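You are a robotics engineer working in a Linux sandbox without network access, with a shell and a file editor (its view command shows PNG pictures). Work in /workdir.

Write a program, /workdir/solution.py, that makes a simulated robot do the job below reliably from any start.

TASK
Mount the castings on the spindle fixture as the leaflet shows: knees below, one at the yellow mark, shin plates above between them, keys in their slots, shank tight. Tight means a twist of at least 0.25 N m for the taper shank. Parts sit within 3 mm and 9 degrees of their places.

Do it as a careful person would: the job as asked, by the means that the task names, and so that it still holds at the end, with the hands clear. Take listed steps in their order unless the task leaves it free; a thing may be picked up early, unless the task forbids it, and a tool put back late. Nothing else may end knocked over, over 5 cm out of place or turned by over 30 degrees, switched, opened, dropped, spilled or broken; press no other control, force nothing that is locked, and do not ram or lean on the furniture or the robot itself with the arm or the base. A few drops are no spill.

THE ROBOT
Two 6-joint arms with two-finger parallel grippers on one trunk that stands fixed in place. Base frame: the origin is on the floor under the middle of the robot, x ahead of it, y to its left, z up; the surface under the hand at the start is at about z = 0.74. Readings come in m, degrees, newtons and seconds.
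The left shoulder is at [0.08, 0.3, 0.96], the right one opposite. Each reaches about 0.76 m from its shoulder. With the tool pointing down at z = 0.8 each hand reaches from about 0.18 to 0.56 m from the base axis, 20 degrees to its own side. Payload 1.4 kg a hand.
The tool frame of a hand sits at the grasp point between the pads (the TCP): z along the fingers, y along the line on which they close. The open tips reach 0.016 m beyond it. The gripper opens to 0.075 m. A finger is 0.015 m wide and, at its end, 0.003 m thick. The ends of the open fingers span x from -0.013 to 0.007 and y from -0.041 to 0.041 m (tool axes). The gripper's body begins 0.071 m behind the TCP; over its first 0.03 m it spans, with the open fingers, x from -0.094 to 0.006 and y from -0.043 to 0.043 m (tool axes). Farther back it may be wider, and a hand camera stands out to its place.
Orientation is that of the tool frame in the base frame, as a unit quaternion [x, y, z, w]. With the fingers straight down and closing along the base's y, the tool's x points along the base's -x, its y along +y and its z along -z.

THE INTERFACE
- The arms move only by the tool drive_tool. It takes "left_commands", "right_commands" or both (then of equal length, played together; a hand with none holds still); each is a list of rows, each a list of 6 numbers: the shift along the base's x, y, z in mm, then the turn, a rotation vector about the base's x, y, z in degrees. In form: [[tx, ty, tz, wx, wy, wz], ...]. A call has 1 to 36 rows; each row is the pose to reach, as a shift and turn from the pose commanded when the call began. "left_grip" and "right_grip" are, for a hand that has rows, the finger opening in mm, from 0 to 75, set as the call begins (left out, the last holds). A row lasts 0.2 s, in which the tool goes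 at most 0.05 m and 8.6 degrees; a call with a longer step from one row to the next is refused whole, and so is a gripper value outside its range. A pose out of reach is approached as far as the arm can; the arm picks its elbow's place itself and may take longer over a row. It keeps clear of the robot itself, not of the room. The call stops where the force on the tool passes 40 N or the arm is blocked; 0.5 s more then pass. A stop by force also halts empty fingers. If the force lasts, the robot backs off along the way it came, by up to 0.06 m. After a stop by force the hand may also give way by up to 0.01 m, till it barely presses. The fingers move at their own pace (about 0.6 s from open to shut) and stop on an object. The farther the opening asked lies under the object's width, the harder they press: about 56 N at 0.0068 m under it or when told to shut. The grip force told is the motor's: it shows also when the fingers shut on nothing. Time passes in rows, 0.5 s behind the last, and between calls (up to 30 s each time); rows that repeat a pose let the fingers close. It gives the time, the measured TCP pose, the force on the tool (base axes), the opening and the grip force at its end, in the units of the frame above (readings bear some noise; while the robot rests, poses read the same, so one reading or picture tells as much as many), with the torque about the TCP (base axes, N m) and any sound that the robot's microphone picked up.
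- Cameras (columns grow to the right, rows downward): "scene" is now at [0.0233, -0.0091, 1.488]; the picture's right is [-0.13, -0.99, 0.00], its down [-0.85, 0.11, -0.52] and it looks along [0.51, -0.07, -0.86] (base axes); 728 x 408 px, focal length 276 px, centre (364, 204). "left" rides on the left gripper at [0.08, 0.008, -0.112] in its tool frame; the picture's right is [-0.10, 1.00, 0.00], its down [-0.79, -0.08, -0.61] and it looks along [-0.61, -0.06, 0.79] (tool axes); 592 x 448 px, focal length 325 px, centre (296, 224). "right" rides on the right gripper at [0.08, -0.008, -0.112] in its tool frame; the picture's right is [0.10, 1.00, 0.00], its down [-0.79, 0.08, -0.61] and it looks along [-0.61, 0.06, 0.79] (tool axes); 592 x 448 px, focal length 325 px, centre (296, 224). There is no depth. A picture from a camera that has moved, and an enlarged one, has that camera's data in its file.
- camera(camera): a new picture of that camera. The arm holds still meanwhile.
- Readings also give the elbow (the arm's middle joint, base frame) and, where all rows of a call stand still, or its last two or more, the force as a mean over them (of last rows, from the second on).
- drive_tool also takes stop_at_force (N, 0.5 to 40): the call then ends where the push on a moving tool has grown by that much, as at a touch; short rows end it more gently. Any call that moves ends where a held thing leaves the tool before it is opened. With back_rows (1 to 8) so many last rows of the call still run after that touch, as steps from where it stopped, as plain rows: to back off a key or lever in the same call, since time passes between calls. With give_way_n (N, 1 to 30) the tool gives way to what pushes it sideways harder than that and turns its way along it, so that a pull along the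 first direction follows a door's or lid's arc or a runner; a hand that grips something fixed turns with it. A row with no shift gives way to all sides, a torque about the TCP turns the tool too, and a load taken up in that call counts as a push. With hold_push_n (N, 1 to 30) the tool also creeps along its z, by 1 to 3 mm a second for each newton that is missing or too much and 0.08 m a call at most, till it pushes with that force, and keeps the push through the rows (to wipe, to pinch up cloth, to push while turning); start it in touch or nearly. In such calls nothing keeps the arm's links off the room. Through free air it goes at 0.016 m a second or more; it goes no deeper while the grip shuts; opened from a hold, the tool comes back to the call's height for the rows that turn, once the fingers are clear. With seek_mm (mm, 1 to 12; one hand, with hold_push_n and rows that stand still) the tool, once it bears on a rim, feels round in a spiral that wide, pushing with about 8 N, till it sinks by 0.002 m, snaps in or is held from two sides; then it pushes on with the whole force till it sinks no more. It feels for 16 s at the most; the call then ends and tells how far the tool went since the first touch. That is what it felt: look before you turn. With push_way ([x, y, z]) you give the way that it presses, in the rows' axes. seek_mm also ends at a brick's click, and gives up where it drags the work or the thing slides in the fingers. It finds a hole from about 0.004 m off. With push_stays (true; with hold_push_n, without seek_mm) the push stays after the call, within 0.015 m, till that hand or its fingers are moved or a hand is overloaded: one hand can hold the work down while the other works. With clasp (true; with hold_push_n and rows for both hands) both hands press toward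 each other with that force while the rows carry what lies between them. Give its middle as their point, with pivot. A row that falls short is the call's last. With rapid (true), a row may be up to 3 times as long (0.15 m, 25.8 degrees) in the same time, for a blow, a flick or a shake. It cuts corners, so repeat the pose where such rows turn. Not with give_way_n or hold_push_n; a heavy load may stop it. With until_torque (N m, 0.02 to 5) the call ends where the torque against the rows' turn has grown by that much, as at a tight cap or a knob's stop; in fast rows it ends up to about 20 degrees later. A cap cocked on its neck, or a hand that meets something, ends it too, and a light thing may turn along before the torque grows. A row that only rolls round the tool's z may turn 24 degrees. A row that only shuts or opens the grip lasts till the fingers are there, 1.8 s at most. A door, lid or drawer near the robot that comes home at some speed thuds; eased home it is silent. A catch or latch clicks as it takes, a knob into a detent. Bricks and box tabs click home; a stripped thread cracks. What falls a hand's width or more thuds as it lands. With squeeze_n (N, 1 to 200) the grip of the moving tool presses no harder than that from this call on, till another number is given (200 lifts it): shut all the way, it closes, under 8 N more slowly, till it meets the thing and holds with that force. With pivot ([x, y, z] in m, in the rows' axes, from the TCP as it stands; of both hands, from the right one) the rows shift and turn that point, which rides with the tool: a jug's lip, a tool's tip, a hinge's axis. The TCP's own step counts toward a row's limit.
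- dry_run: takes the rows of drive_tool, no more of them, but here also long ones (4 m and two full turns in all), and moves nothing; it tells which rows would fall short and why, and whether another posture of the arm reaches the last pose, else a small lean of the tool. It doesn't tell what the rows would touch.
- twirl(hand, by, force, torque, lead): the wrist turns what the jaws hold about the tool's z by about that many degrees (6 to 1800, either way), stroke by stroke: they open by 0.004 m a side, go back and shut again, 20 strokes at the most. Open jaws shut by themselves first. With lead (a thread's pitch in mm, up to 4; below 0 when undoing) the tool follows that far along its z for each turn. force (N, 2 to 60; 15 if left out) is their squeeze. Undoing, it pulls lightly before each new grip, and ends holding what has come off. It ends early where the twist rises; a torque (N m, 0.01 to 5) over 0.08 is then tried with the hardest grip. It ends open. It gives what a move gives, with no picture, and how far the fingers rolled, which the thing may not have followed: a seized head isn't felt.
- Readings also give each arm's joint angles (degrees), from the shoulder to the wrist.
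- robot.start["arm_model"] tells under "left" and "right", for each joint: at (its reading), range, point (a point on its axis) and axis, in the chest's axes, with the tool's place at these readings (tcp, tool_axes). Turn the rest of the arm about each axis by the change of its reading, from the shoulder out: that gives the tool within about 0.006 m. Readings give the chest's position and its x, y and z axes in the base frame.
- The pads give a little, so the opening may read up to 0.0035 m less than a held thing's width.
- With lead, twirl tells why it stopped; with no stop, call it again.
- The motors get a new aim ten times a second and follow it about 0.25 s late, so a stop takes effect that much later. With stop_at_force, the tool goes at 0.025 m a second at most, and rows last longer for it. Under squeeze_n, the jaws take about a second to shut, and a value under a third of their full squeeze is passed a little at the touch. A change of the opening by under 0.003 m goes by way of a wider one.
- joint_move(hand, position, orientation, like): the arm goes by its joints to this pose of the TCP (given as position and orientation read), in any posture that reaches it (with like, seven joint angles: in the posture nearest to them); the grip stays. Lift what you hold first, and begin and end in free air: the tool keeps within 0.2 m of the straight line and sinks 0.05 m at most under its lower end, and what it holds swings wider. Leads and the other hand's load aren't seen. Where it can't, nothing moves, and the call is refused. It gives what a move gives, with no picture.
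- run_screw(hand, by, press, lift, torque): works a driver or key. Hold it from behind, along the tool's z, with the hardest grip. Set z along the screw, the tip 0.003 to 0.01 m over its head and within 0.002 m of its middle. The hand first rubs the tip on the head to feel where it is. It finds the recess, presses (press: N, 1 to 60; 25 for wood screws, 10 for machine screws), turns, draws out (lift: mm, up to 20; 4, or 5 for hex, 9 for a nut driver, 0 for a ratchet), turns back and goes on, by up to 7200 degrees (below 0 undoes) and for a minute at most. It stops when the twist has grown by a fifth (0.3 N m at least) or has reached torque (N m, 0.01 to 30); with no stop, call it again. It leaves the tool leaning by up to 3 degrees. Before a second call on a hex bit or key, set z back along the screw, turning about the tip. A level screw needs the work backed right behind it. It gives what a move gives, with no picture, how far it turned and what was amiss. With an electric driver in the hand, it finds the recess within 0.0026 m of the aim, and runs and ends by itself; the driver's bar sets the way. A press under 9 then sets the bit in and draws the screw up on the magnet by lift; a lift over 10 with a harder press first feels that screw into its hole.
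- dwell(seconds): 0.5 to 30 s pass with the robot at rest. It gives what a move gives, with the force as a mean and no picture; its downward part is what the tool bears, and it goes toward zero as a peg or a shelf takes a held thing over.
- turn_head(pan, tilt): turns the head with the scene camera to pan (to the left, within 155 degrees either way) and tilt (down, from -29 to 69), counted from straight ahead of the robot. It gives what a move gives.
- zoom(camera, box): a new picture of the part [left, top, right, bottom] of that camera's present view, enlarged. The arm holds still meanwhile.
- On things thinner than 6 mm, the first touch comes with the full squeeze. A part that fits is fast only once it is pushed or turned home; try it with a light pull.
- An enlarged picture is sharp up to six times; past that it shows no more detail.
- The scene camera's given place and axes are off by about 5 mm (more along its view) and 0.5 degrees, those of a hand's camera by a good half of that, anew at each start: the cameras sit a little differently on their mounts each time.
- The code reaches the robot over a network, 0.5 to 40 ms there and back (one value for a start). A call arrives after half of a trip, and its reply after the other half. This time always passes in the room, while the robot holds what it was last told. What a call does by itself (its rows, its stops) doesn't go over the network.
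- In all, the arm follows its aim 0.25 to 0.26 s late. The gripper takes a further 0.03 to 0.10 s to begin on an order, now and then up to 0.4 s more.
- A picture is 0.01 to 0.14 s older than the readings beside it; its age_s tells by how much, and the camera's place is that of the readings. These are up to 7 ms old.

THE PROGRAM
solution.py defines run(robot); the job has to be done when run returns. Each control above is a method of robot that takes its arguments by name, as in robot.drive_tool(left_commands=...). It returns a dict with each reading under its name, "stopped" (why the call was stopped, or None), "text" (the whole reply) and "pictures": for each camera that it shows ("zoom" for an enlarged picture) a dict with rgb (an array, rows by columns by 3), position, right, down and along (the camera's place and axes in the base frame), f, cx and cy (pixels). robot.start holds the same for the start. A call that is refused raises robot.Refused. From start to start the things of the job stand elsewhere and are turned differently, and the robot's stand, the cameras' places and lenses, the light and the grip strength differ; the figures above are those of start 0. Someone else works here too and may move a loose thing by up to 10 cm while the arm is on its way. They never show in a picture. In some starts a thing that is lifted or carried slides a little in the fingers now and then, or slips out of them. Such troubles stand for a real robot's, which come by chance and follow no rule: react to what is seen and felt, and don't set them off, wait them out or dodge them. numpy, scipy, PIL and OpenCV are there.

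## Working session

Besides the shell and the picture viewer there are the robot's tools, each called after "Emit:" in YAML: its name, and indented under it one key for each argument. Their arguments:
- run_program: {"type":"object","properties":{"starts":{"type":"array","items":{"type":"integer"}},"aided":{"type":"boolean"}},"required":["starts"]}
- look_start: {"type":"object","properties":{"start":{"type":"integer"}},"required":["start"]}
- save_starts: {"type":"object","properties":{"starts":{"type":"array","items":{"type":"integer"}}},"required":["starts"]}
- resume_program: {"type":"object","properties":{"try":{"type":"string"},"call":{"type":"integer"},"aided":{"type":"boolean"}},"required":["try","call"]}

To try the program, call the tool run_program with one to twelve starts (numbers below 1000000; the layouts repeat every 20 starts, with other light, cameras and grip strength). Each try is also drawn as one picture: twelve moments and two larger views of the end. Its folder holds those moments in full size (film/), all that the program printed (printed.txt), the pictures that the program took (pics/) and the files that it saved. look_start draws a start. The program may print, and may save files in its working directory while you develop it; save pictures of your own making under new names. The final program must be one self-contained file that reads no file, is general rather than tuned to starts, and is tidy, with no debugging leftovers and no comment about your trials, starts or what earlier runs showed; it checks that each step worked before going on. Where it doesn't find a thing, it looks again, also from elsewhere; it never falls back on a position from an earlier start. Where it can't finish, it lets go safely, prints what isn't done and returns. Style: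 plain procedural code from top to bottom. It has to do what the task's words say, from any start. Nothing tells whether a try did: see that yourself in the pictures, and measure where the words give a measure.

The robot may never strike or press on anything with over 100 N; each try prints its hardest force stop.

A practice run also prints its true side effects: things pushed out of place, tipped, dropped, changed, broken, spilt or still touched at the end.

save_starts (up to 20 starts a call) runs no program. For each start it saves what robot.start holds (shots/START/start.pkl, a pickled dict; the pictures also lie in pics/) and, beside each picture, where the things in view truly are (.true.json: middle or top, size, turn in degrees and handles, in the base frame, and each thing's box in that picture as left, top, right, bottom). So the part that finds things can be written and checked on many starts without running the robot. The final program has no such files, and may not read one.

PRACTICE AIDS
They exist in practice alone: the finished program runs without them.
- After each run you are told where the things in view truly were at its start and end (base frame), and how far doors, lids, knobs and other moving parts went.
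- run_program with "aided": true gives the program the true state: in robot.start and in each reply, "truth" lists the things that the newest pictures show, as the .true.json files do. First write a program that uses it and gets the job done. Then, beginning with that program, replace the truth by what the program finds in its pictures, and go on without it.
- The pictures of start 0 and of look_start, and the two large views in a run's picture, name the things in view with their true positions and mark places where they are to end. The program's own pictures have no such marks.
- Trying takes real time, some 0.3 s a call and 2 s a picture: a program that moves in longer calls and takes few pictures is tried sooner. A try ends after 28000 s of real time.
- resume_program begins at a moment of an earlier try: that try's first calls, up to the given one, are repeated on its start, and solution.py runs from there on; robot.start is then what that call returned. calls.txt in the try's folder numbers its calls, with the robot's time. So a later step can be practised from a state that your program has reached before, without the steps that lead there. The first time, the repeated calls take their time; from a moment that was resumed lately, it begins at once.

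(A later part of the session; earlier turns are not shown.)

```bash
cd /workdir; cat src/65_arm.py src/70_look.py
```

```text
# ---------------------------------------------------------------- where the hands truly are

# The unknown errors of an arm: offset, sag under gravity and backlash of each joint, the pose of its base,
# the place of its tool, and a small rest that changes from pose to pose.
OFFSET, SAG, BACKLASH, BASE, TIP, REST = slice(0, 6), slice(6, 12), slice(12, 18), slice(18, 24), slice(24, 27), slice(27, 33)
ERROR_SPREAD = np.r_[np.array([0.8, 0.6, 1, 2, 2, 2.5, 0, 0.15, 0.5, 0.5, 0.8, 0.4, 0.15, 0.04, 0.03, 0.04, 0.1, 0.1]) * RAD,
                     8, 8, 2, 0.2 * RAD, 0.2 * RAD, 0, 2, 2, 2, np.diag(spread(0.7, 0.7, 0.2, 0.2))]


def joint_terms(hand, q):
    """How each joint moves the tool, and the torque of the arm's weight on it."""
    frames, s = links(hand, q), SIDE[hand]
    axes = np.array([T[:3, :3] @ axis for T, axis in zip(frames, (Z * s, Y, Y, Y, X * s, Z * s))])
    p = np.array([T[:3, 3] for T in frames])
    centres = np.array([p[0], (p[1] + p[2]) / 2, (p[2] + p[3]) / 2, apply(frames[3], (0, 0, 55)), p[4], apply(frames[5], (5, 0, 75))])
    weights = np.array([0, 1.4, 1.0, 0.47, 0.4, 0.7]) * 9.81e-3
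    torque = [-weights[j:] @ (centres[j:] - p[j]) @ np.cross(Z, axes[j]) for j in range(6)]
    return np.c_[np.cross(axes, p[6] - p[:6]), axes].T, np.array(torque)


def true_pose(hand, T):
    """Where the tool is when it reads T."""
    arm, q = ARMS[hand], inverse(hand, T)[0]
    e = arm["error"]
    q = q + e[OFFSET] + e[SAG] * joint_terms(hand, q)[1] + e[BACKLASH] * arm["play"]
    T = about(ROOT[hand], e[BASE]) @ forward(hand, q) @ pose(e[TIP])
    return about(T[:3, 3], e[REST]) @ T


def joints_for(hand, T):
    """The joint readings at which the tool truly is at T, or as near as it gets."""
    arm = ARMS[hand]
    e = arm["error"]
    q = inverse(hand, inv(about(ROOT[hand], e[BASE])) @ about(T[:3, 3], -e[REST]) @ T @ pose(-e[TIP]))[0]
    q = q - e[OFFSET] - e[SAG] * joint_terms(hand, q)[1] - e[BACKLASH] * arm["play"]
    q[2] = max(q[2], FOREARM_KINK + 8 * RAD)
    return np.clip(q, *LIMITS.T)


def tool(hand):
    return true_pose(hand, ARMS[hand]["read"])


def error_effect(hand):
    """How each of the errors shifts and turns the tool where it is now."""
    arm, T = ARMS[hand], tool(hand)
    J, torque = joint_terms(hand, inverse(hand, T)[0])
    base = np.eye(6)
    base[:3, 3:] = np.cross(np.eye(3), T[:3, 3] - ROOT[hand]).T
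    return np.c_[J, J * torque, J * arm["play"], base, np.r_[T[:3, :3], np.zeros((3, 3))], np.eye(6)]


def difference(T, start):
    """The shift and the turn that lead from the start to T."""
    return np.r_[T[:3, 3] - start[:3, 3], rotvec(T[:3, :3] @ start[:3, :3].T)]


def changed(T, change):
    return about(T[:3, 3], change) @ T


def reading(reply, hand):
    return pose(np.array(reply[hand + "_position"]) * 1000, Rotation.from_quat(reply[hand + "_orientation"]).as_matrix())


def take_readings(reply, hand, path):
    """Notes where a hand got to along the path of commands; what it holds went with it."""
    arm, T = ARMS[hand], reading(reply, hand)
    q = inverse(hand, np.array([arm["read"], *path, T]))[0]
    q[1:-1] += q[-1] - q[-2]
    step = difference(T, arm["read"])
    for change in np.diff(q if norm(step[:3]) > 8 else q[[0, -1]], axis=0):
        arm["play"] = np.clip(arm["play"] - change / (0.3 * RAD), -1, 1)
    keep = np.ones(len(ERROR_SPREAD))
    keep[REST] = 0.95 * np.exp(-norm(step[:3]) / 200 - norm(step[3:]) / 0.7)
    arm["error"] = arm["error"] * keep
    arm["doubt"] = arm["doubt"] * np.outer(keep, keep) + np.diag((1 - keep ** 2 + 1e-5) * ERROR_SPREAD ** 2)
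    arm.update(read=T, opening=reply[hand + "_grip_width"] * 1000, stopped=reply["stopped"] or "")
    if arm["part"]:
        arm["part"]["T"] = tool(hand) @ arm["hold"]
        if arm["opening"] < 3:
            arm["part"]["lost"], arm["part"] = "dropped", None


# ---------------------------------------------------------------- moving

STIFFNESS = np.array([80, 80, 80, 10, 10, 10]) * 1000.0
FRICTION = np.array([0.22, 0.2, 0.32, 0.32, 0.32, 0.3]) * RAD


def drive(robot, hand, commands, grip=None, **options):
    """Sends a hand along commanded poses. False if it was stopped."""
    arm, path = ARMS[hand], []
    for start, T in zip([arm["command"], *commands], commands):
        step = difference(T, start)
        count = int(max(norm(step[:3]) / 48, norm(step[3:]) / (8.4 * RAD))) + 1
        path += [changed(start, step * (k + 1) / count) for k in range(count)]
    if grip is not None:
        options[hand + "_grip"] = float(grip)
    for k in range(0, len(path), 36):
        rows = [(difference(T, arm["command"]) / (1, 1, 1, RAD, RAD, RAD)).tolist() for T in path[k:k + 36]]
        reply = robot.drive_tool(**{hand + "_commands": rows}, **options)
        take_readings(reply, hand, path[k:k + 36])
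        if reply["stopped"] or "out of reach" in reply["text"]:
            arm.update(command=arm["read"], aim=arm["read"], sent=inverse(hand, arm["read"])[0], lead=np.zeros(6))
            return False
        arm["command"] = path[k:k + 36][-1]
    return True


def paced(poses, pace):
    """Rows through the poses, at most so many mm apart, that start and end gently."""
    steps = np.array([difference(b, a) for a, b in zip(poses, poses[1:])])
    marks = np.r_[0, np.cumsum(np.maximum(norm(steps[:, :3]) / pace, norm(steps[:, 3:]) / (7.5 * RAD)) + 1e-6)]
    count = int(marks[-1] + 2.3)
    speeds = np.minimum(1, np.minimum(np.arange(count) + 1.5, np.arange(count, 0, -1)) / 2.5)
    at = np.interp(np.cumsum(speeds) / speeds.sum() * marks[-1], marks, np.arange(len(marks))) - 1e-9
    return [changed(poses[int(a)], steps[int(a)] * (a % 1)) for a in at]


def next_command(hand, T, press):
    """The command that brings the soft joints to the reading T: ahead of their friction, and bearing the held part.

    With press, the part is also pushed straight down at its middle by so many newtons."""
    arm, q = ARMS[hand], inverse(hand, T)[0]
    J, torque = joint_terms(hand, q)
    q = q + arm["trim"]
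    arm["lead"] = np.clip(arm["lead"] + (q - arm["sent"]) / (0.75 * FRICTION), -1, 1)
    arm.update(aim=T, sent=q)
    force, lever = -press * Z, np.zeros(3)
    if arm["part"]:
        force = force + WEIGHT[arm["part"]["kind"]] * Z
        lever = T[:3, :3] @ apply(arm["hold"], SHAPES[arm["part"]["kind"]]["middle"] * Z)
    q = q + np.r_[force, np.cross(lever, force)] @ J / STIFFNESS
    return forward(hand, q + arm["lead"] * (FRICTION + abs(torque) * (0, 0.035 * RAD, 0, 0, 0, 0)))


def glide(robot, hand, poses, pace, grip=None, press=0, **options):
    """Takes the tool straight from pose to pose, by so many mm a row."""
    aims = paced([ARMS[hand]["aim"], *(forward(hand, joints_for(hand, T)) for T in poses)], pace)
    return drive(robot, hand, [next_command(hand, T, press) for T in aims], grip, **options)


def trim(hand, T, gain):
    """Learns from a miss of the pose T how far the joints trail their commands."""
    arm = ARMS[hand]
    miss = joints_for(hand, T) - joints_for(hand, tool(hand))
    arm["trim"] = np.clip(arm["trim"] + gain * np.clip(miss, -2 * RAD, 2 * RAD), -3 * RAD, 3 * RAD)


def settle(robot, hand, T, within, tries):
    """Corrects the tool until it is so near to T; its height counts for less."""
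    for _ in range(tries):
        if norm(difference(T, tool(hand))[:3] * (1, 1, 0.6)) > within:
            trim(hand, T, 0.7)
            glide(robot, hand, [T], 4)


def other(hand):
    return HANDS[hand == "left"]


def arms_gap(hand, tools):
    """How far the arm keeps from the other one in each of these tool poses, up to 50 mm."""
    tree = cKDTree(arm_points(other(hand), tool(other(hand))))
    hand_gap = tree.query(placed(tools, hand_points()), distance_upper_bound=50)[0].min(-1)
    return np.minimum(hand_gap, tree.query(arm_line(hand, tools))[0].min(-1) - ARM_RADIUS).clip(max=50)


def route(hand, T, opening=0):
    """Tool poses on a short way to T that keeps clear of everything."""
    arm, start = ARMS[hand], tool(hand)
    tree = obstacles(apart_from(arm["part"]), arm_points(other(hand), tool(other(hand))))
    load = apply(arm["hold"], thinned(SHAPES[arm["part"]["kind"]]["skin"], 9)) if arm["part"] else np.zeros((1, 3))
    vias = [[np.clip(inverse(hand, shifted(end, up * Z - back * unit((end[:3, 3] - ROOT[hand]) * (1, 1, 0))))[0], *LIMITS.T)
             for up, back in ((0, 0), (35, 8), (80, 20), (150, 50), (230, 110), (30, 60), (90, 130))] for end in (start, T)]
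    ways = [np.array([vias[0][0], a, b, vias[1][0]]) for a, b in itertools.product(*vias)]
    spans = [norm(np.diff(way, axis=0) * (450, 350, 300, 200, 170, 100)) for way in ways]
    best = (np.inf, None, None)
    for span, way in sorted(zip(spans, ways), key=lambda pair: pair[0].sum()):
        if span.sum() < best[0]:
            q = np.concatenate([np.linspace(a, b, int(length / 25) + 2)[1:] for a, b, length in zip(way, way[1:], span)])
            tools = np.array([forward(hand, each) for each in [way[0], *q]])
            gaps = np.array([*clearances(hand, tools, max(opening, arm["opening"]), tree, 25), gap(tools, [load], tree, 25), arms_gap(hand, tools) / 2])
            wanted = np.minimum(*(gaps[:, [k]] + 0.3 * norm(tools[:, :3, 3] - tools[k, :3, 3]) for k in (0, -1)))
            lack = np.maximum(1 - (gaps + 1) / np.clip(wanted, 3, 25), 0)
            cost = span.sum() + 1500 * lack.max() ** 2 + 100 * (lack ** 2).sum()
            if cost < best[0]:
                best = (cost, tools[1:], lack.max(1))
    log("travel", hand, T[:3, 3], "lack", best[2][3], best[2][:3].max())
    return best[1]


def travel(robot, hand, T, grip=None):
    """Takes a hand through free air to T. False if it doesn't get there, or loses what it holds."""
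    arm, load = ARMS[hand], ARMS[hand]["part"]
    arm["trim"] = arm["trim"] / 2
    for _ in range(3):
        arrived = glide(robot, hand, route(hand, T, grip or 0), 24 if load else 34, grip)
        if arrived or arm["part"] is not load or norm(difference(T, tool(hand))[:3]) < 25:
            return arm["part"] is load
        glide(robot, hand, [shifted(tool(hand), 40 * Z - 30 * unit(tool(hand)[:3, 3] - ROOT[hand]))], 15)
    return False


# ---------------------------------------------------------------- looking

def camera_pose(picture):
    axes = np.array([picture["right"], picture["down"], picture["along"]]).T
    return pose(np.array(picture["position"]) * 1000, Rotation.from_matrix(axes).as_matrix())


def view_of(picture, T, hands=()):
    return dict(rgb=picture["rgb"], f=picture["f"], centre=np.array([picture["cx"], picture["cy"]]) - 0.5, T=T, hands=list(hands), levels={})


def start_arm(robot, hand):
    """Sets up a hand's state; the fingers in its own picture tell how its camera is mounted."""
    T, picture = reading(robot.start, hand), robot.start["pictures"][hand]
    view, opening = view_of(picture, inv(T) @ camera_pose(picture)), robot.start[hand + "_grip_width"] * 1000
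    fingers, upper, fits = gripper_things(np.eye(4), opening)[:2], dict(view, rgb=view["rgb"][:330], levels={}), []
    for depth in (-10, -5, 0, 5, 10):
        D = pose(depth * view["T"][:3, 2])
        D = search(reduced(upper, 1), moved(D, fingers), 12)[0] @ D
        E, share, _ = align([upper], moved(D, fingers), spread(4, 4, 0.05, 0.05), scales=(1.2, 0.6, 0.3, 0.3))
        fits.append((share, E @ D))
    share, D = max(fits, key=lambda fit: fit[0])
    log("mount", hand, share, D[:3, 3])
    ARMS[hand] = dict(read=T, command=T, aim=T, sent=inverse(hand, T)[0], trim=np.zeros(6), lead=np.zeros(6), play=np.zeros(6),
                      opening=opening, part=None, lens=view, mount=inv(D) @ view["T"],
                      error=np.zeros(len(ERROR_SPREAD)), doubt=np.diag(ERROR_SPREAD ** 2))


def aim(view, hand):
    view.update(T=tool(hand) @ ARMS[hand]["mount"], hands=[thing for each in HANDS for thing in gripper_things(tool(each), ARMS[each]["opening"])])
    return view


def snap(robot, hand, point, size):
    """A picture from a hand's camera that spans so many mm round the point."""
    lens = aim(ARMS[hand]["lens"], hand)
    frame = np.array(lens["rgb"].shape[1::-1])
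    half = frame / 2 * np.clip(lens["f"] * size / norm(point - lens["T"][:3, 3]) / frame[1], 1 / 6, 0.999)
    centre = np.clip(project(lens, point), half, frame - half)
    return aim(view_of(robot.zoom(camera=hand, box=np.r_[centre - half, centre + half].tolist())["pictures"]["zoom"], None), hand)


def take_bearings(view, hand, landmarks, rough=False):
    """Learns the arm's errors from where the landmarks show in its camera's view (a Kalman step)."""
    arm, A = ARMS[hand], error_effect(hand)
    others = things(apart_from(*landmarks))
    points = outline(view, things(landmarks), others + view["hands"], 300)[0]
    if len(points) < 40:
        return 0.0
    centre = np.median(points, 0)
    A[:3] += np.cross(A[3:].T, centre - tool(hand)[:3, 3]).T
    S = A @ arm["doubt"] @ A.T
    reach = 3 * np.sqrt(np.trace(S[:3, :3]))
    D = search(reduced(view, level_for(view, centre, 1.3)), things(landmarks), reach, others + view["hands"])[0] if reach > 9 else np.eye(4)
    first = np.linalg.solve(np.linalg.cholesky(S), S[:, :3] @ np.linalg.solve(S[:3, :3], D[:3, 3]))
    D, share, firm = align([view], things(landmarks), np.linalg.cholesky(S), others, centre, (4, 2.6, 1.3, 1.3, 0.6, 0.3)[0 if rough else 3:], first)
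    change = np.r_[apply(D, centre) - centre, rotvec(D)]
    log("bearings", hand, share, change[:3], change[3:] / RAD, "reach", reach)
    if share > 0.33:
        arm["error"] = arm["error"] - arm["doubt"] @ A.T @ np.linalg.solve(S, change)
        if not rough:
            firm = np.linalg.solve(np.eye(6) + firm @ (S + spread(0.2, 0.2, 0.1, 0.1) ** 2), firm)
            arm["doubt"] = arm["doubt"] - arm["doubt"] @ A.T @ (firm + firm.T) / 2 @ A @ arm["doubt"]
        aim(view, hand)
        if arm["part"]:
            arm["part"]["T"] = tool(hand) @ arm["hold"]
    return share


def measure(views, part, doubt, reach=0, centre=None, guesses=(), ample=0.12):
    """Corrects a part's pose from the views; False if they don't show it there.

    Unless it fits amply well, the guesses at how it may have moved are tried too."""
    others, least, fits = things(apart_from(part)), SEEN[part["kind"]], []
    for guess in (np.eye(4), *guesses):
        shapes = moved(guess, things([part]))
        shifts = [search(reduced(view, level_for(view, middle(part), 0.8)), shapes, reach, others + view["hands"])[0] for view in views if reach]
        for D in [np.eye(4)] + [D for D in shifts if norm(D[:3, 3]) > 2]:
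            E, share, _ = align(views, moved(D, shapes), doubt, others, centre, (1.2, 0.6, 0.3, 0.3))
            fits.append((share, E @ D @ guess))
        share, D = max(fits, key=lambda fit: fit[0])
        if share > least + ample:
            break
    log("measure", part["kind"], share, apply(D, middle(part)) - middle(part), rotvec(D) / RAD, views=views, part=part, D=D)
    if share > least:
        part["T"] = D @ part["T"]
    return share > least


def looking_pose(point, way, slope, distance):
    """The tool pose in which its camera looks past the fingers at the point, in that direction and so steeply down."""
    T = turn(Z, way) @ turn(Y, 105 + slope)
    return shifted(T, point - distance * rot(Z * way * RAD) @ rot(Y * slope * RAD) @ X - apply(T, (80, 0, -112)))


def watch(robot, hand, points, others, keep_off=(), sides=(), distances=(330, 400, 470)):
    """Puts a hand where its camera sees the points past the other things, and not along the given directions.

    It keeps off the other arm, also in the given poses of that arm's tool."""
    centre, now = points.mean(0), tool(hand)
    tools = np.array([now] + [looking_pose(centre, *each) for each in itertools.product(range(-120, 121, 10), (20, 30, 40, 52), distances)])
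    tree = obstacles(PARTS, *(arm_points(other(hand), T) for T in (tool(other(hand)), *keep_off)))
    costs = 2 * shortfall(inverse(hand, tools)[1], 3, 15)
    k = np.flatnonzero(np.isfinite(costs))
    costs[k] += 3 * shortfall(np.minimum(*clearances(hand, tools[k], 75, tree, 80)), 42, 80)
    for k in np.flatnonzero(np.isfinite(costs)):
        lens = dict(ARMS[hand]["lens"], T=tools[k] @ ARMS[hand]["mount"])
        ray = centre - lens["T"][:3, 3]
        lost = hidden(lens["T"][:3, 3], points - 14 * unit(ray), others + gripper_things(tools[k], 75)) | ~inside(lens, project(lens, points), 25)
        costs[k] += 6 * lost.mean() + norm(ray) / 200 + norm(tools[k, :3, 3] - now[:3, 3]) / 1000 + 0.4 * (k > 0)
        costs[k] += max([4 * (unit(ray) @ side) ** (2 * len(sides) ** 2) for side in sides], default=0)
    log("watch", hand, costs.min(), costs[0])
    for k in costs.argsort()[:min(np.isfinite(costs).sum(), 30)]:
        if k == 0:
            return
        if arms_gap(hand, route(hand, tools[k], 75)).min() > min(35, arms_gap(hand, now) - 3):
            travel(robot, hand, tools[k], 75)
            return
    park(robot, hand)


def park(robot, hand):
    """Swings a hand aside, out of the head camera's view of the table."""
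    T = turn(Z, -72 * SIDE[hand], (170, -620 * SIDE[hand], 1000)) @ turn(Y, 160)
    if norm(difference(T, tool(hand))[:3]) > 40:
        travel(robot, hand, T)


def make_way(robot, hand, T, further=()):
    """Sends the other hand aside if it is in this one's way to T, or of its further poses."""
    if arms_gap(hand, np.array([T, *further])).min() < 40 or arms_gap(hand, route(hand, T)).min() < 35:
        park(robot, other(hand))


def overview(robot):
    """An enlarged view of the whole table from the head, with the hands aside."""
    for hand in HANDS:
        park(robot, hand)
    picture = robot.start["pictures"]["scene"]
    frame = np.array(picture["rgb"].shape[1::-1])
    size = frame * picture["f"] / 1200
    corners = [frame / 2 + size * (i, j) for j in (-1, 0) for i in (-1.5, -0.5, 0.5)]
    tiles = [robot.zoom(camera="scene", box=np.r_[corner, corner + size].tolist())["pictures"]["zoom"] for corner in corners]
    view = stitched([view_of(tile, camera_pose(tile)) for tile in tiles])
    return view | (PARTS[0]["head"] if PARTS else regions(reduced(view, 1)))


def find_fixture(robot):
    """Finds the fixture and its yellow mark. As it stands level on the table, it tells how the head camera truly sits."""
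    for pan, tilt in ((0, 58), (0, 54), (12, 60), (-12, 60)):
        robot.turn_head(pan=pan, tilt=tilt)
        view = overview(robot)
        for fixture in find(view, "fixture", 1, []):
            seen = align([view], things([fixture]), spread(5, 8, 0.7, 1), scales=(1.3, 0.7, 0.7))[0] @ fixture["T"]
            level = turn(Z, np.arctan2(seen[1, 0], seen[0, 0]) / RAD, (*seen[:2, 3], TABLE))
            view["T"] = level @ inv(seen) @ view["T"]
            PARTS.append(dict(kind="fixture", T=level, mounted=True, head={key: view[key] for key in ("T", "table", "foreign")}))
            CLUTTER.append(clutter(view))
            return view
    return None


def missing(kind):
    return COUNT[kind] - sum(part["kind"] == kind for part in PARTS)


def survey(robot, view=None, doubted=None):
    """Checks the loose parts from the head camera, and finds those that stand elsewhere now, except of a doubted kind."""
    view = view or overview(robot)
    PARTS[:] = [part for part in PARTS if not part.get("lost")]
    for part in [part for part in PARTS if not part.get("mounted")]:
        others = apart_from(part)
        if hidden(view["T"][:3, 3], outline(view, things([part]), (), 200)[0], things(others)).mean() < 0.5:
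            if align([view], things([part]), spread(2, 0.3, 0.2, 3), things(others), scales=(1.3, 0.7, 0.7))[1] < SEEN[part["kind"]]:
                PARTS[:] = others
    for kind in COUNT:
        PARTS.extend(find(view, kind, missing(kind) * (kind != doubted), PARTS))
    log("survey", [(kind, missing(kind)) for kind in COUNT if missing(kind)], views=[view])
    return view


def wide_view(robot, hand, spot, sides=()):
    """A hand's view of the surroundings of a spot, from another side than those given."""
    park(robot, other(hand))
    watch(robot, hand, grid(25, 25) + spot, things(PARTS), (), sides, (260, 320, 400))
    view = snap(robot, hand, spot, 450)
    take_bearings(view, hand, PARTS)
    return view


def close_views(robot, spot, size):
    """Views of a spot from three sides, by the nearer hand."""
    hand, views = HANDS[int(spot[1] < 0)], []
    for _ in range(3):
        wide_view(robot, hand, spot, [unit(spot - view["T"][:3, 3]) for view in views])
        views.append(snap(robot, hand, spot, size))
    return views


def hiding_places(robot, view, kind):
    """Where a missing part may be: at what the overview leaves unexplained, or behind the stack."""
    places = spots(view, kind, PARTS)[:8]
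    yield from places[:1]
    if places:
        fits = matches([view], kind, places, PARTS, attitudes(kind, False) + attitudes(kind, True))
        yield from [middle(fit) for k, fit in enumerate(fits) if all(norm(middle(fit) - middle(better)) > 30 for better in fits[:k])][:2]
    behind = PARTS[0]["T"][:3, 3] + (70, 0, 20)
    for hand in HANDS:
        seen = spots(wide_view(robot, hand, behind, [X]), kind, PARTS)
        yield from [spot for spot in seen if norm(spot - behind) < 150 and norm(np.concatenate(CLUTTER) - spot).min() > 25][:2]
    yield from places[1:5]


def hunt(robot, view, kind):
    """Looks closely at place after place for a missing part, standing or fallen."""
    visited = []
    for spot in hiding_places(robot, view, kind):
        if all(norm(spot - before) > 20 for before in visited):
            visited.append(spot)
            views = close_views(robot, spot, 90 + 2 * SHAPES[kind]["radius"])
            part = max((matches(views, kind, [spot], PARTS, attitudes(kind, fallen))[0] for fallen in (False, True)), key=lambda fit: fit["score"])
            log("NOTE hunt", kind, spot, part["score"], middle(part), part["T"][2, 2], views=views)
            half_turn = part["T"] @ turn(Z, 180) @ inv(part["T"])
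            if part["score"] > SEEN[kind] + 0.1 * (kind not in CASTINGS) and measure(views, part, spread(2, 2, 3, 3), guesses=[half_turn], ample=1):
                PARTS.append(part)
                return True
    return False


def find_missing(robot, view):
    for kind in COUNT:
        while missing(kind) and kind != "tray" and hunt(robot, view, kind):
            pass


def calibrate(robot, hand):
    """Looks at the fixture from a few sides to learn the arm's errors."""
    centre = PARTS[0]["T"][:3, 3] + 40 * Z
    bearing = np.arctan2(*(centre - ROOT[hand])[1::-1]) / RAD
    for k, (way, slope) in enumerate(((45, 50), (0, 50), (20, 35))):
        travel(robot, hand, looking_pose(centre, bearing + SIDE[hand] * way, slope, 380), 75)
        view = snap(robot, hand, centre, 400)
        if k < 2:
            take_bearings(view, hand, PARTS[:1], rough=True)
        take_bearings(view, hand, PARTS)
    park(robot, hand)
```

```bash
cd /workdir; cat src/80_act.py src/85_screw.py src/90_main.py
```

```text
# ---------------------------------------------------------------- picking and placing

# How much a part that bears others may have shifted, and how far around it is sought.
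PLAY = dict(deck=(spread(0.03, 0.03, 0.3, 1), 0), bush=(spread(0.7, 0.3, 0.3, 2), 0), tray=(spread(2, 0.3, 0.1, 1), 10))


def set_grip(robot, hand, opening, **options):
    drive(robot, hand, [ARMS[hand]["command"]], opening, **options)


def follow_decks(views, leaving_out):
    """A deck has some play on the hexagon: measures how each has turned, with all that it bears. True if that is much."""
    turned = False
    for deck in [part for part in STACK if part and part["kind"] == "deck"]:
        places = [(part, apply(inv(deck["T"]), middle(part))) for part in apart_from(PARTS[0], leaving_out)]
        group = [part for part, place in places if norm(place[:2]) < 80 and 0 < place[2] < 62]
        D, share, _ = align(views, things(group), spread(0.01, 0.01, 0.01, 1.5), things(apart_from(*group)), deck["T"][:3, 3], (1.3, 0.6, 0.3))
        if abs(rotvec(D)[2]) > 0.3 * RAD: log("deck", share, rotvec(D)[2] / RAD, (rotvec(D @ deck["T"] @ inv(PARTS[0]["T"]))[2] / RAD + 30) % 60 - 30)
        if share > 0.33:
            turned |= abs(rotvec(D)[2]) > 0.4 * RAD
            for part in group:
                part["T"] = D @ part["T"]
    return turned


def look(robot, hands, point, leaving_out=None, size=200):
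    """Views of the point from the hands' cameras, set right on the parts around it."""
    views = [snap(robot, hand, point, size) for hand in hands]
    near_stack = norm(point[:2] - PARTS[0]["T"][:2, 3]) < 90
    for _ in range(3):
        for view, hand in zip(views, hands):
            take_bearings(view, hand, [part for part in apart_from(leaving_out) if part.get("mounted") or not near_stack])
        if not (near_stack and follow_decks(views, leaving_out)):
            break
    return views


def close_on(robot, grip, T, back):
    """Brings the open fingers to T and shuts them. If they miss the part, they go back the way they came."""
    hand = grip["hand"]
    glide(robot, hand, [shifted(T, 35 * back), T], 10)
    settle(robot, hand, T, 1.5, 3)
    log("pick off", difference(tool(hand), T)[:3])
    if norm(difference(tool(hand), T)[:3]) < 5:
        set_grip(robot, hand, 0)
        log("width", ARMS[hand]["opening"], grip["width"], difference(tool(hand), T)[:3])
        if -5 < ARMS[hand]["opening"] - grip["width"] < 3:
            return True
        set_grip(robot, hand, grip["opening"])
    glide(robot, hand, [shifted(T, 45 * back)], 10)
    return False


def way_out(hand, T):
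    """Tool poses that lift the held part by 45 mm; a fallen one goes sideways out from under whatever hangs over it."""
    arm = ARMS[hand]
    tree = obstacles(apart_from(arm["part"]))
    points = apply(T, np.r_[hand_points(arm["opening"]), apply(arm["hold"], thinned(SHAPES[arm["part"]["kind"]]["skin"], 4))])

    def cost(via):
        path = np.r_[np.linspace(0 * via, via, 5)[1:], np.linspace(via, (*via[:2], 45), 8)[1:]]
        gaps = tree.query(points + path[:, None], distance_upper_bound=3)[0]
        return np.maximum(3 - gaps, 0).sum(1) @ norm(np.diff(path, axis=0, prepend=0)) + 5 * norm(via[:2])

    via = 22 * Z
    if arm["part"]["T"][2, 2] < 0.9 and cost(via) > 40:
        via = min((grid(36, 9)[:, None] + np.outer((4, 11, 22), Z)).reshape(-1, 3), key=cost)
    if via[:2].any(): log("NOTE way out", via, cost(via), cost(22 * Z))
    return [shifted(T, via), shifted(T, (*via[:2], 45))]


def pick(robot, part, grip):
    """Grasps the part and lifts it, unless it is on the spindle already."""
    hand, arm = grip["hand"], ARMS[grip["hand"]]
    grasp = inv(part["T"]) @ grip["T"] @ grip["G"]
    hover = shifted(part["T"] @ grasp, 45 * Z)
    make_way(robot, hand, hover, [part["T"] @ grasp])
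    if not travel(robot, hand, hover, grip["opening"]):
        return False
    trim(hand, hover, 0.5)
    if not (measure(look(robot, [hand], middle(part)), part, spread(4, 0.5, 0.5, 8), 8) and close_on(robot, grip, part["T"] @ grasp, Z)):
        part["lost"] = not on_spindle(part)
        return False
    T = part["T"] @ grasp
    arm.update(part=part, hold=inv(grip["G"]), width=arm["opening"])
    if not on_spindle(part):
        glide(robot, hand, way_out(hand, T), 8)
        log("lifted", part["kind"], difference(tool(hand), shifted(T, 45 * Z))[:3], arm["trim"] / RAD)
    return arm["part"] is part


def hand_over(robot, part, grip):
    """Passes the part to the other hand in the air."""
    taker, giver, T = grip["hand"], other(grip["hand"]), grip["T"] @ grip["G"]
    park(robot, taker)
    if not (travel(robot, giver, grip["T"] @ inv(ARMS[giver]["hold"])) and travel(robot, taker, T @ pose(-110 * Z), grip["opening"])):
        return False
    for distance in (50, 30):
        glide(robot, taker, [T @ pose(-distance * Z)], 12)
        settle(robot, taker, T @ pose(-distance * Z), 2.5, 1)
        if not (ARMS[giver]["part"] and meet(robot, giver)):
            return False
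        T = part["T"] @ grip["G"]
    if not close_on(robot, grip, T, -T[:3, 2]):
        return False
    release(robot, giver, -60 * tool(giver)[:3, 2])
    ARMS[taker].update(part=part, hold=inv(grip["G"]), width=ARMS[taker]["opening"])
    glide(robot, taker, [T @ pose(-40 * Z)], 12)
    return ARMS[taker]["part"] is part


def measure_hold(views, hand):
    """Measures how the part has shifted and swung between the fingers."""
    arm, T = ARMS[hand], tool(hand) @ pose(8 * Z)
    doubt = block_diag(T[:3, :3], T[:3, :3]) @ np.diag([3, 1, 3, 1.5 * RAD, 6 * RAD, 1.5 * RAD])
    swings = [T @ turn(Y, a) @ inv(T) for a in (12, -12, 24, -24, 36, -36, 50, -50)]
    seen = measure(views, arm["part"], doubt, 6, T[:3, 3], swings)
    arm["hold"] = inv(tool(hand)) @ arm["part"]["T"]
    return seen


def meet(robot, giver):
    """Both hands look at the part that one of them holds, and the other takes its bearings from it."""
    part = ARMS[giver]["part"]
    own, facing = (snap(robot, hand, middle(part), 150) for hand in (giver, other(giver)))
    measure_hold([own], giver)
    ARMS[other(giver)]["doubt"][REST, REST] += spread(2.5, 2.5, 0.5, 0.5) ** 2
    take_bearings(facing, other(giver), [part])
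    return measure_hold([own, facing], giver)


def spiral(T, centre, radius, degrees):
    """Poses that spiral out from T and back, while they twist to and fro about the centre."""
    return [about(centre, np.sin(a / 8) ** 0.7 * np.r_[radius * np.cos(a), radius * np.sin(a), 0, 0, 0, degrees * RAD * np.sin(a / 2)]) @ T
            for a in np.linspace(1, 8 * np.pi - 1e-6, 24)]


def seated(move, height=0):
    """The tool pose that holds the part so high above its seat."""
    support = move["site"]["support"]
    return shifted((support["T"] if support else np.eye(4)) @ move["seat"] @ inv(ARMS[move["placer"]]["hold"]), height * Z)


def off_seat(move):
    """How far the held part is from its seat."""
    hold = ARMS[move["placer"]]["hold"]
    return difference(tool(move["placer"]) @ hold, seated(move) @ hold)


def line_up(robot, move):
    """Measures how the part sits in the fingers, and where its site is. False if it can't go in as it is held."""
    hand, part, support = move["placer"], move["part"], move["site"]["support"]
    views = look(robot, HANDS if support else [hand], part["T"][:3, 3], part)
    if support and support is not PARTS[0] and not measure(views, support, *PLAY[support["kind"]], support["T"][:3, 3]):
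        support["lost"] = True
        return False
    seen = measure_hold(views, hand)
    log("off", off_seat(move) / (1, 1, 1, RAD, RAD, RAD), ARMS[hand]["trim"] / RAD)
    if norm(rotvec(ARMS[hand]["hold"] @ move["grips"][-1]["G"])) < 8 * RAD:
        return seen
    tools = np.array([seated(move, 2), seated(move, move["site"]["rims"][0] + 5)])
    gaps = clearances(hand, tools, ARMS[hand]["width"] + 8, obstacles(apart_from(part)))
    log("NOTE swung", rotvec(ARMS[hand]["hold"] @ move["grips"][-1]["G"]) / RAD, np.min(gaps), inverse(hand, tools)[1].min())
    return seen and np.min(gaps) > 2 and inverse(hand, tools)[1].min() > -3


def work_in(robot, move):
    """Lowers the part into its site, in short steps past each rim. Where it bears, it is pressed lightly and worked about."""
    hand, arm, rims = move["placer"], ARMS[move["placer"]], move["site"]["rims"]
    stalls, stride, height = 0, 8, off_seat(move)[2]
    while arm["part"] and stalls < 3 and height > 1.8 + 0.6 * stalls:
        rim = max([0, *(rim for rim in rims if rim < height + 5)])
        goal = max(min(rim - 4, height - 6), height - stride, -2.5)
        glide(robot, hand, [seated(move, goal)], 2 + (height - goal) / 8)
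        log("down", goal, off_seat(move) / (1, 1, 1, RAD, RAD, RAD))
        stride = min(2 * stride, 26)
        if off_seat(move)[2] > max(goal + 3, 1.8):
            poses = spiral(seated(move, off_seat(move)[2] - 1), move["part"]["T"][:3, 3], 2.5 + stalls, 3 + 3 * stalls)
            glide(robot, hand, poses, 2 + stalls, press=2.5 + stalls / 2)
            log("eased", off_seat(move) / (1, 1, 1, RAD, RAD, RAD))
            stride = 7
        stalls = stalls + 1 if off_seat(move)[2] > height - 2.5 else 0
        height = min(height, off_seat(move)[2])
    return height < 3.2


def release(robot, hand, away=40 * Z):
    """Lets go where the hand is, and draws it away."""
    T = tool(hand)
    glide(robot, hand, [T], 4)
    ARMS[hand]["part"] = None
    glide(robot, hand, [T], 4, min(ARMS[hand]["opening"] + 14, 75))
    glide(robot, hand, [shifted(T, away)], 10)


def insert(robot, move):
    """Lines the held part up with its site by sight, and lets it in."""
    hand, arm, depth = move["placer"], ARMS[move["placer"]], move["site"]["rims"][0]
    for _ in range(4):
        if off_seat(move)[2] > depth - 4:
            glide(robot, hand, [seated(move, depth + 10)], 8)
            settle(robot, hand, seated(move, depth + 10), 2.5, 1)
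        if not (arm["part"] and line_up(robot, move)):
            return False
        if off_seat(move)[2] > depth - 4 and depth:
            glide(robot, hand, [seated(move, depth + 3)], 4)
            settle(robot, hand, seated(move, depth + 3), 1.2, 2)
            log("settled", off_seat(move) / (1, 1, 1, RAD, RAD, RAD))
        if work_in(robot, move):
            return True
    return False


def centre_deck(robot, move):
    """With the casting that it still holds in its bush, the hand turns the deck to the middle of its play on the hexagon."""
    hand, deck, push = move["placer"], move["site"]["deck"], 0
    for _ in range(5):
        look(robot, HANDS, move["part"]["T"][:3, 3], move["part"])
        off = (rotvec(deck["T"] @ inv(PARTS[0]["T"]))[2] / RAD + 30) % 60 - 30
        log("NOTE deck yaw", off, push)
        if abs(off) < 1 or not ARMS[hand]["part"]:
            break
        push = np.clip((push if push * off < 0 else -np.sign(off)) - off, -6, 6)
        glide(robot, hand, [about(deck["T"][:3, 3], np.r_[0, 0, 0, 0, 0, push * RAD]) @ seated(move, 1)], 2)
    if push:
        glide(robot, hand, [seated(move)], 2)


def sits(robot, part, site, wanted, views):
    """Measures where the part has come to rest, from more sides if the views don't show it. True if it is down at the wanted pose."""
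    guesses, part["T"] = [part["T"] @ inv(wanted), *(pose(rim * Z) for rim in site["rims"] if rim > 0)], wanted
    how = dict(part=part, doubt=spread(1, 1.5, 1.5, 4), reach=5, guesses=guesses)
    part["lost"] = not (measure(views, **how) or measure(close_views(robot, middle(part), 200), **how)) and "dropped"
    off = difference(part["T"], wanted)
    log("PLACED", part["kind"], off[:3], off[3:] / RAD)
    is_round = len(symmetries(part["kind"])) > 3
    if part["lost"] or norm(off[:2]) > 5 or not -6 < off[2] < 2.7 or norm(off[3:5] if is_round else off[3:]) > 7.5 * RAD:
        return False
    if site["support"] is PARTS[0]:
        part["T"] = changed(site["T"], off * (0, 0, part["kind"] == "shank", 0, 0, 1))
    return True


def watch_site(robot, move):
    """Sends the free hand to watch the site."""
    hand, site = move["placer"], move["site"]
    points = apply(move["end"], grid(10, 10)) + (site["rims"][0] + 3) * Z
    around = things(apart_from(move["part"])) + gripper_things(seated(move, site["rims"][0] + 5), ARMS[hand]["width"])
    own_side = unit(move["end"][:3, 3] - (seated(move) @ ARMS[hand]["mount"])[:3, 3])
    watch(robot, other(hand), np.r_[points, points + 15 * Z], around, [seated(move, up) for up in (0, 60, site["rise"] + 20)], [own_side])


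def place(robot, move):
    """Brings the held part to its site and lets go of it there. If it doesn't go in at all, the hand keeps it."""
    hand, part, site, arm = move["placer"], move["part"], move["site"], ARMS[move["placer"]]
    move["seat"] = inv(site["support"]["T"]) @ move["end"] if site["support"] else move["end"]
    if not (on_spindle(part) and site["support"] is PARTS[0]):
        make_way(robot, hand, seated(move, site["rise"]), [seated(move)])
        if not travel(robot, hand, seated(move, site["rise"])):
            return False
        trim(hand, seated(move, site["rise"]), 0.7)
    if site["support"]:
        watch_site(robot, move)
    if insert(robot, move):
        if "deck" in site and sum(bool(each) for each, kind in zip(STACK, ORDER) if kind == part["kind"]) == 2:
            centre_deck(robot, move)
    elif arm["part"]:
        if not site["support"]:
            work_in(robot, move)
        elif off_seat(move)[2] > site["rims"][0] - 4:
            glide(robot, hand, [shifted(tool(hand), 25 * Z)], 8)
            return False
    if arm["part"] and part["kind"] == "shank" and site["support"]:
        start_thread(robot, hand)
    release(robot, hand)
    wanted = seated(move) @ arm["hold"]
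    return sits(robot, part, site, wanted, look(robot, HANDS if site["support"] else [hand], apply(wanted, SHAPES[part["kind"]]["middle"]), part))


def put_aside(robot, hand, upright):
    """Sets the held part down where there is room: upright at a stop, or else on the table as it is held."""
    arm, part = ARMS[hand], ARMS[hand]["part"]
    tree, grip = obstacles(apart_from(part)), dict(G=inv(arm["hold"]), width=arm["width"])
    turns = [(turn(Z, a) @ turn(Y, lean) @ arm["hold"])[:3, :3] for a in range(-90, 91, 30) for lean in (180, 160, 140)]
    sites = stops(part, tree) if upright else [on_table(resting(part["kind"], R, spot, [])) for spot in free_places(part, tree) for R in turns]
    ends = [(site, site["T"] @ S) for site in sites for S in symmetries(part["kind"])[:None if upright else 1]]
    tools = np.array([T @ grip["G"] for _, T in ends]).reshape(-1, 4, 4)
    costs = stroke_costs(hand, tools, np.full(len(tools), opening_for(arm["width"])), 45, tree)
    log("NOTE aside", upright, costs.min(initial=99))
    if np.isfinite(costs).any():
        site, end = ends[costs.argmin()]
        place(robot, dict(part=part, placer=hand, site=site, end=end, grips=[grip]))


def carry_out(robot, move):
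    """One move: a part is picked, passed from hand to hand if need be, and placed."""
    part, (first, *later) = move["part"], move["grips"]
    done = pick(robot, part, first) and all(hand_over(robot, part, grip) for grip in later) and place(robot, move)
    for hand, upright in itertools.product(HANDS, (True, False)):
        if ARMS[hand]["part"]:
            put_aside(robot, hand, upright)
    return done
# ---------------------------------------------------------------- screwing the shank down

SHANK_SEAT, TIGHT = 176, 0.5


def longest_stroke(shank, hands, choice):
    """The hand and the grasp, with their turns about the shank, that turn it farthest clockwise at one go."""
    tree, best = obstacles(apart_from(shank)), (None, None, [])
    turns = np.array([turn(Z, -a) for a in range(0, 720, 5)])
    for hand, G in itertools.product(hands, choice):
        good = stroke_costs(hand, pose(shank["T"][:3, 3]) @ turns @ G, np.full(len(turns), 62), 0, tree) < 2
        for ok, indices in itertools.groupby(range(len(turns)), good.__getitem__):
            stroke = turns[list(indices)]
            if ok and len(stroke) > len(best[2]):
                best = hand, G, stroke
    return best


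def start_thread(robot, hand):
    """Turns the shank that has just been set on back, and then forward into its thread."""
    arm = ARMS[hand]
    _, G, turns = longest_stroke(arm["part"], [hand], [inv(arm["hold"])])
    tools = pose(apply(PARTS[0]["T"], (arm["part"]["T"][2, 3] - TABLE) * Z)) @ turns @ G
    make_way(robot, hand, tool(hand), [*tools, *pose(45 * Z) @ tools])
    glide(robot, hand, tools[nearest(tools, tool(hand))::-1], 8, press=2)
    glide(robot, hand, tools, 8, press=2)


def twist(robot, hand, tools, pace, press):
    """One stroke on the shank. True if it withstood the tightening torque.

    The hand then lets go while it still twists forward, so that it can't spring back and loosen the shank."""
    settle(robot, hand, tools[0], 2.5, 2)
    set_grip(robot, hand, 0)
    log("grip", ARMS[hand]["opening"], difference(tool(hand), tools[0]) / (1, 1, 1, RAD, RAD, RAD))
    glide(robot, hand, tools, pace, press=press, until_torque=TIGHT)
    withstood = "torque" in ARMS[hand]["stopped"] and ARMS[hand]["opening"] > 30
    log("stroke", ARMS[hand]["opening"], difference(tool(hand), tools[-1]) / (1, 1, 1, RAD, RAD, RAD), robot.last[hand + "_moment"], robot.last[hand + "_contact_force"])
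    if withstood:
        glide(robot, hand, [about(PARTS[0]["T"][:3, 3], np.r_[0, 0, 0, 0, 0, -6 * RAD]) @ tool(hand)], 0.3)
        log("NOTE wound", robot.last[hand + "_moment"])
    set_grip(robot, hand, 68)
    return withstood


def tighten(robot):
    """Screws the shank down stroke by stroke, watched by the other hand, until it is at its seat and twice withstands the torque."""
    shank, firm = STACK[-1], 0
    hand, G, turns = longest_stroke(shank, HANDS, [G for G in grasps("shank")[0] if G[2, 2] < -0.3])
    log("NOTE stroke", hand, len(turns), np.arccos(-G[2, 2]) / RAD, G[2, 0])
    tools, heights = pose(shank["T"][:3, 3]) @ turns @ G, [shank["T"][2, 3] - TABLE]
    hover = shifted(tools[len(tools) // 2], 45 * Z)
    make_way(robot, hand, hover)
    if not travel(robot, hand, hover, 68):
        return False
    watch(robot, other(hand), apply(shank["T"], grid(15, 15) + 8 * Z), things(apart_from(shank)), [*tools[::4], *pose(60 * Z) @ tools[::4]])
    while firm < 2 and len(heights) < 40:
        glide(robot, hand, tools[nearest(tools, tool(hand))::-1], 8)
        withstood = twist(robot, hand, tools[:8] if firm else tools, 0.5 if firm else 8, 3 * (heights[-1] > heights[0] - 1))
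        measure(look(robot, [other(hand)], middle(shank), shank), shank, spread(0.3, 1.5, 1, 0.01))
        heights.append(shank["T"][2, 3] - TABLE)
        log("height", heights[-1])
        shank["T"] = pose(apply(PARTS[0]["T"], heights[-1] * Z))
        tools = shank["T"] @ turns @ G
        firm = firm + 1 if withstood and heights[-1] < SHANK_SEAT + 2.5 else 0
    glide(robot, hand, [shifted(tool(hand), 45 * Z)], 10)
    return firm == 2
# ---------------------------------------------------------------- the job

SPINDLE_TOP, HEXAGON_TOP = 192.2, 160
DECKS = [step for step, kind in enumerate(ORDER) if kind == "deck"]


def site_for(step):
    """Where the part of this step of the leaflet goes. The far pockets of a deck are filled first."""
    kind, fixture, upper = ORDER[step], PARTS[0], step >= DECKS[1]
    if kind == "bush":
        pockets = [turn(Z, a) @ turn(Z, 180, (POCKET_RADIUS, 0, 3.8)) for a in (0, 120, 240)]
        pockets.sort(key=lambda T: -(site_for(DECKS[upper])["T"] @ T)[0, 3])
        return site_on(STACK[DECKS[upper]], pockets[step - DECKS[upper] - 1], [13.7], 35)
    if kind in CASTINGS:
        bush = STACK[step - 3]
        outward = bush["T"][:3, 0] @ (bush["T"][:3, 3] - fixture["T"][:3, 3]) > 0
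        return site_on(bush, turn(Z, 180 * outward, (0, 0, 11.2)), [22.8, 6], 45) | dict(deck=STACK[DECKS[upper]])
    z = dict(deck=118 if upper else 28, spacer=53, collar=143, flange=165, shank=184.8)[kind]
    return site_on(fixture, turn(Z, 0 if upper else 60, z * Z), [SPINDLE_TOP - z, HEXAGON_TOP - z], SPINDLE_TOP + 20 - z)


def inspect(robot):
    """Both hands look the stack over. A casting or a bare bush that has left its place counts as loose again."""
    centre = apply(PARTS[0]["T"], 100 * Z)
    for hand in HANDS:
        watch(robot, hand, centre + np.r_[grid(80, 80), [-70 * Z, 70 * Z]], [], sides=[X])
    views = look(robot, HANDS, centre, size=260)
    for step, part in reversed(list(enumerate(STACK))):
        if part:
            part["lost"] = False
            if part["kind"] in CASTINGS or part["kind"] == "bush" and not STACK[step + 3]:
                site = site_for(step)
                if not sits(robot, part, site, site["T"], views):
                    part["mounted"], STACK[step] = False, None


def mount_next(robot):
    """Brings the next part to its site, by way of stops if need be. Whatever is in doubt is looked for again. False if it gives up."""
    step, dead_ends = STACK.index(None), 0
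    kind = ORDER[step]
    stale = COUNT[kind] > 2 and kind != ORDER[step - 1]
    SHUNNED.clear()
    for _ in range(14):
        checkpoint(robot)
        if any(part.get("lost") == "dropped" or part.get("lost") and part.get("mounted") for part in PARTS):
            inspect(robot)
        if STACK.index(None) < step:
            return True
        lost = {part.get("lost") for part in PARTS}
        if stale or any(lost):
            find_missing(robot, survey(robot, doubted=kind if "dropped" in lost or len(SHUNNED) > 1 or dead_ends else None))
        site = site_for(step)
        move = best_move(kind, site)
        stale = move is None
        if move is None:
            log("NOTE no move", kind)
            dead_ends += 1
            for part in PARTS:
                part["lost"] = part["kind"] == kind and not part.get("mounted")
        else:
            log("MOVE", step, kind, ">".join(g["hand"][0] for g in move["grips"]), "goal" if move["site"] is site else "stop", move["cost"], move["grips"][0]["width"], middle(move["part"]), "tilt", np.arccos(-(move["end"] @ move["grips"][-1]["G"])[2, 2]) / RAD)
            if not carry_out(robot, move):
                log("NOTE failed")
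                SHUNNED.extend((grip["hand"], grip["G"]) for grip in move["grips"])
            elif move["site"] is site:
                move["part"]["mounted"], STACK[step] = True, move["part"]
                return True
        if dead_ends > 2 or any(ARMS[hand]["part"] for hand in HANDS):
            break
    return False


def assemble(robot):
    """Mounts part after part, and looks the stack over whenever a deck has been filled."""
    for _ in range(2 * len(ORDER)):
        if all(STACK) or not mount_next(robot):
            return
        if any(all(STACK[:step + 7]) and not STACK[step + 7] for step in DECKS):
            inspect(robot)


def prepare(robot):
    for hand in HANDS:
        start_arm(robot, hand)
    view = find_fixture(robot)
    if view:
        survey(robot, view)
        for hand in HANDS:
            calibrate(robot, hand)
        find_missing(robot, view)
    return view is not None


def run(robot):
    cv2.setNumThreads(1)
    if not prepare(robot):
        print("Nothing is done: the fixture wasn't found.")
        return
    assemble(robot)
    tight = all(STACK) and tighten(robot)
    if tight:
        inspect(robot)
        assemble(robot)
    for hand in HANDS:
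        if ARMS[hand]["part"]:
            put_aside(robot, hand, False)
        park(robot, hand)
    if not all(STACK):
        print("Not mounted:", ", ".join(kind for kind, part in zip(ORDER, STACK) if not part))
    if not tight:
        print("Not done: the shank isn't tight.")
```

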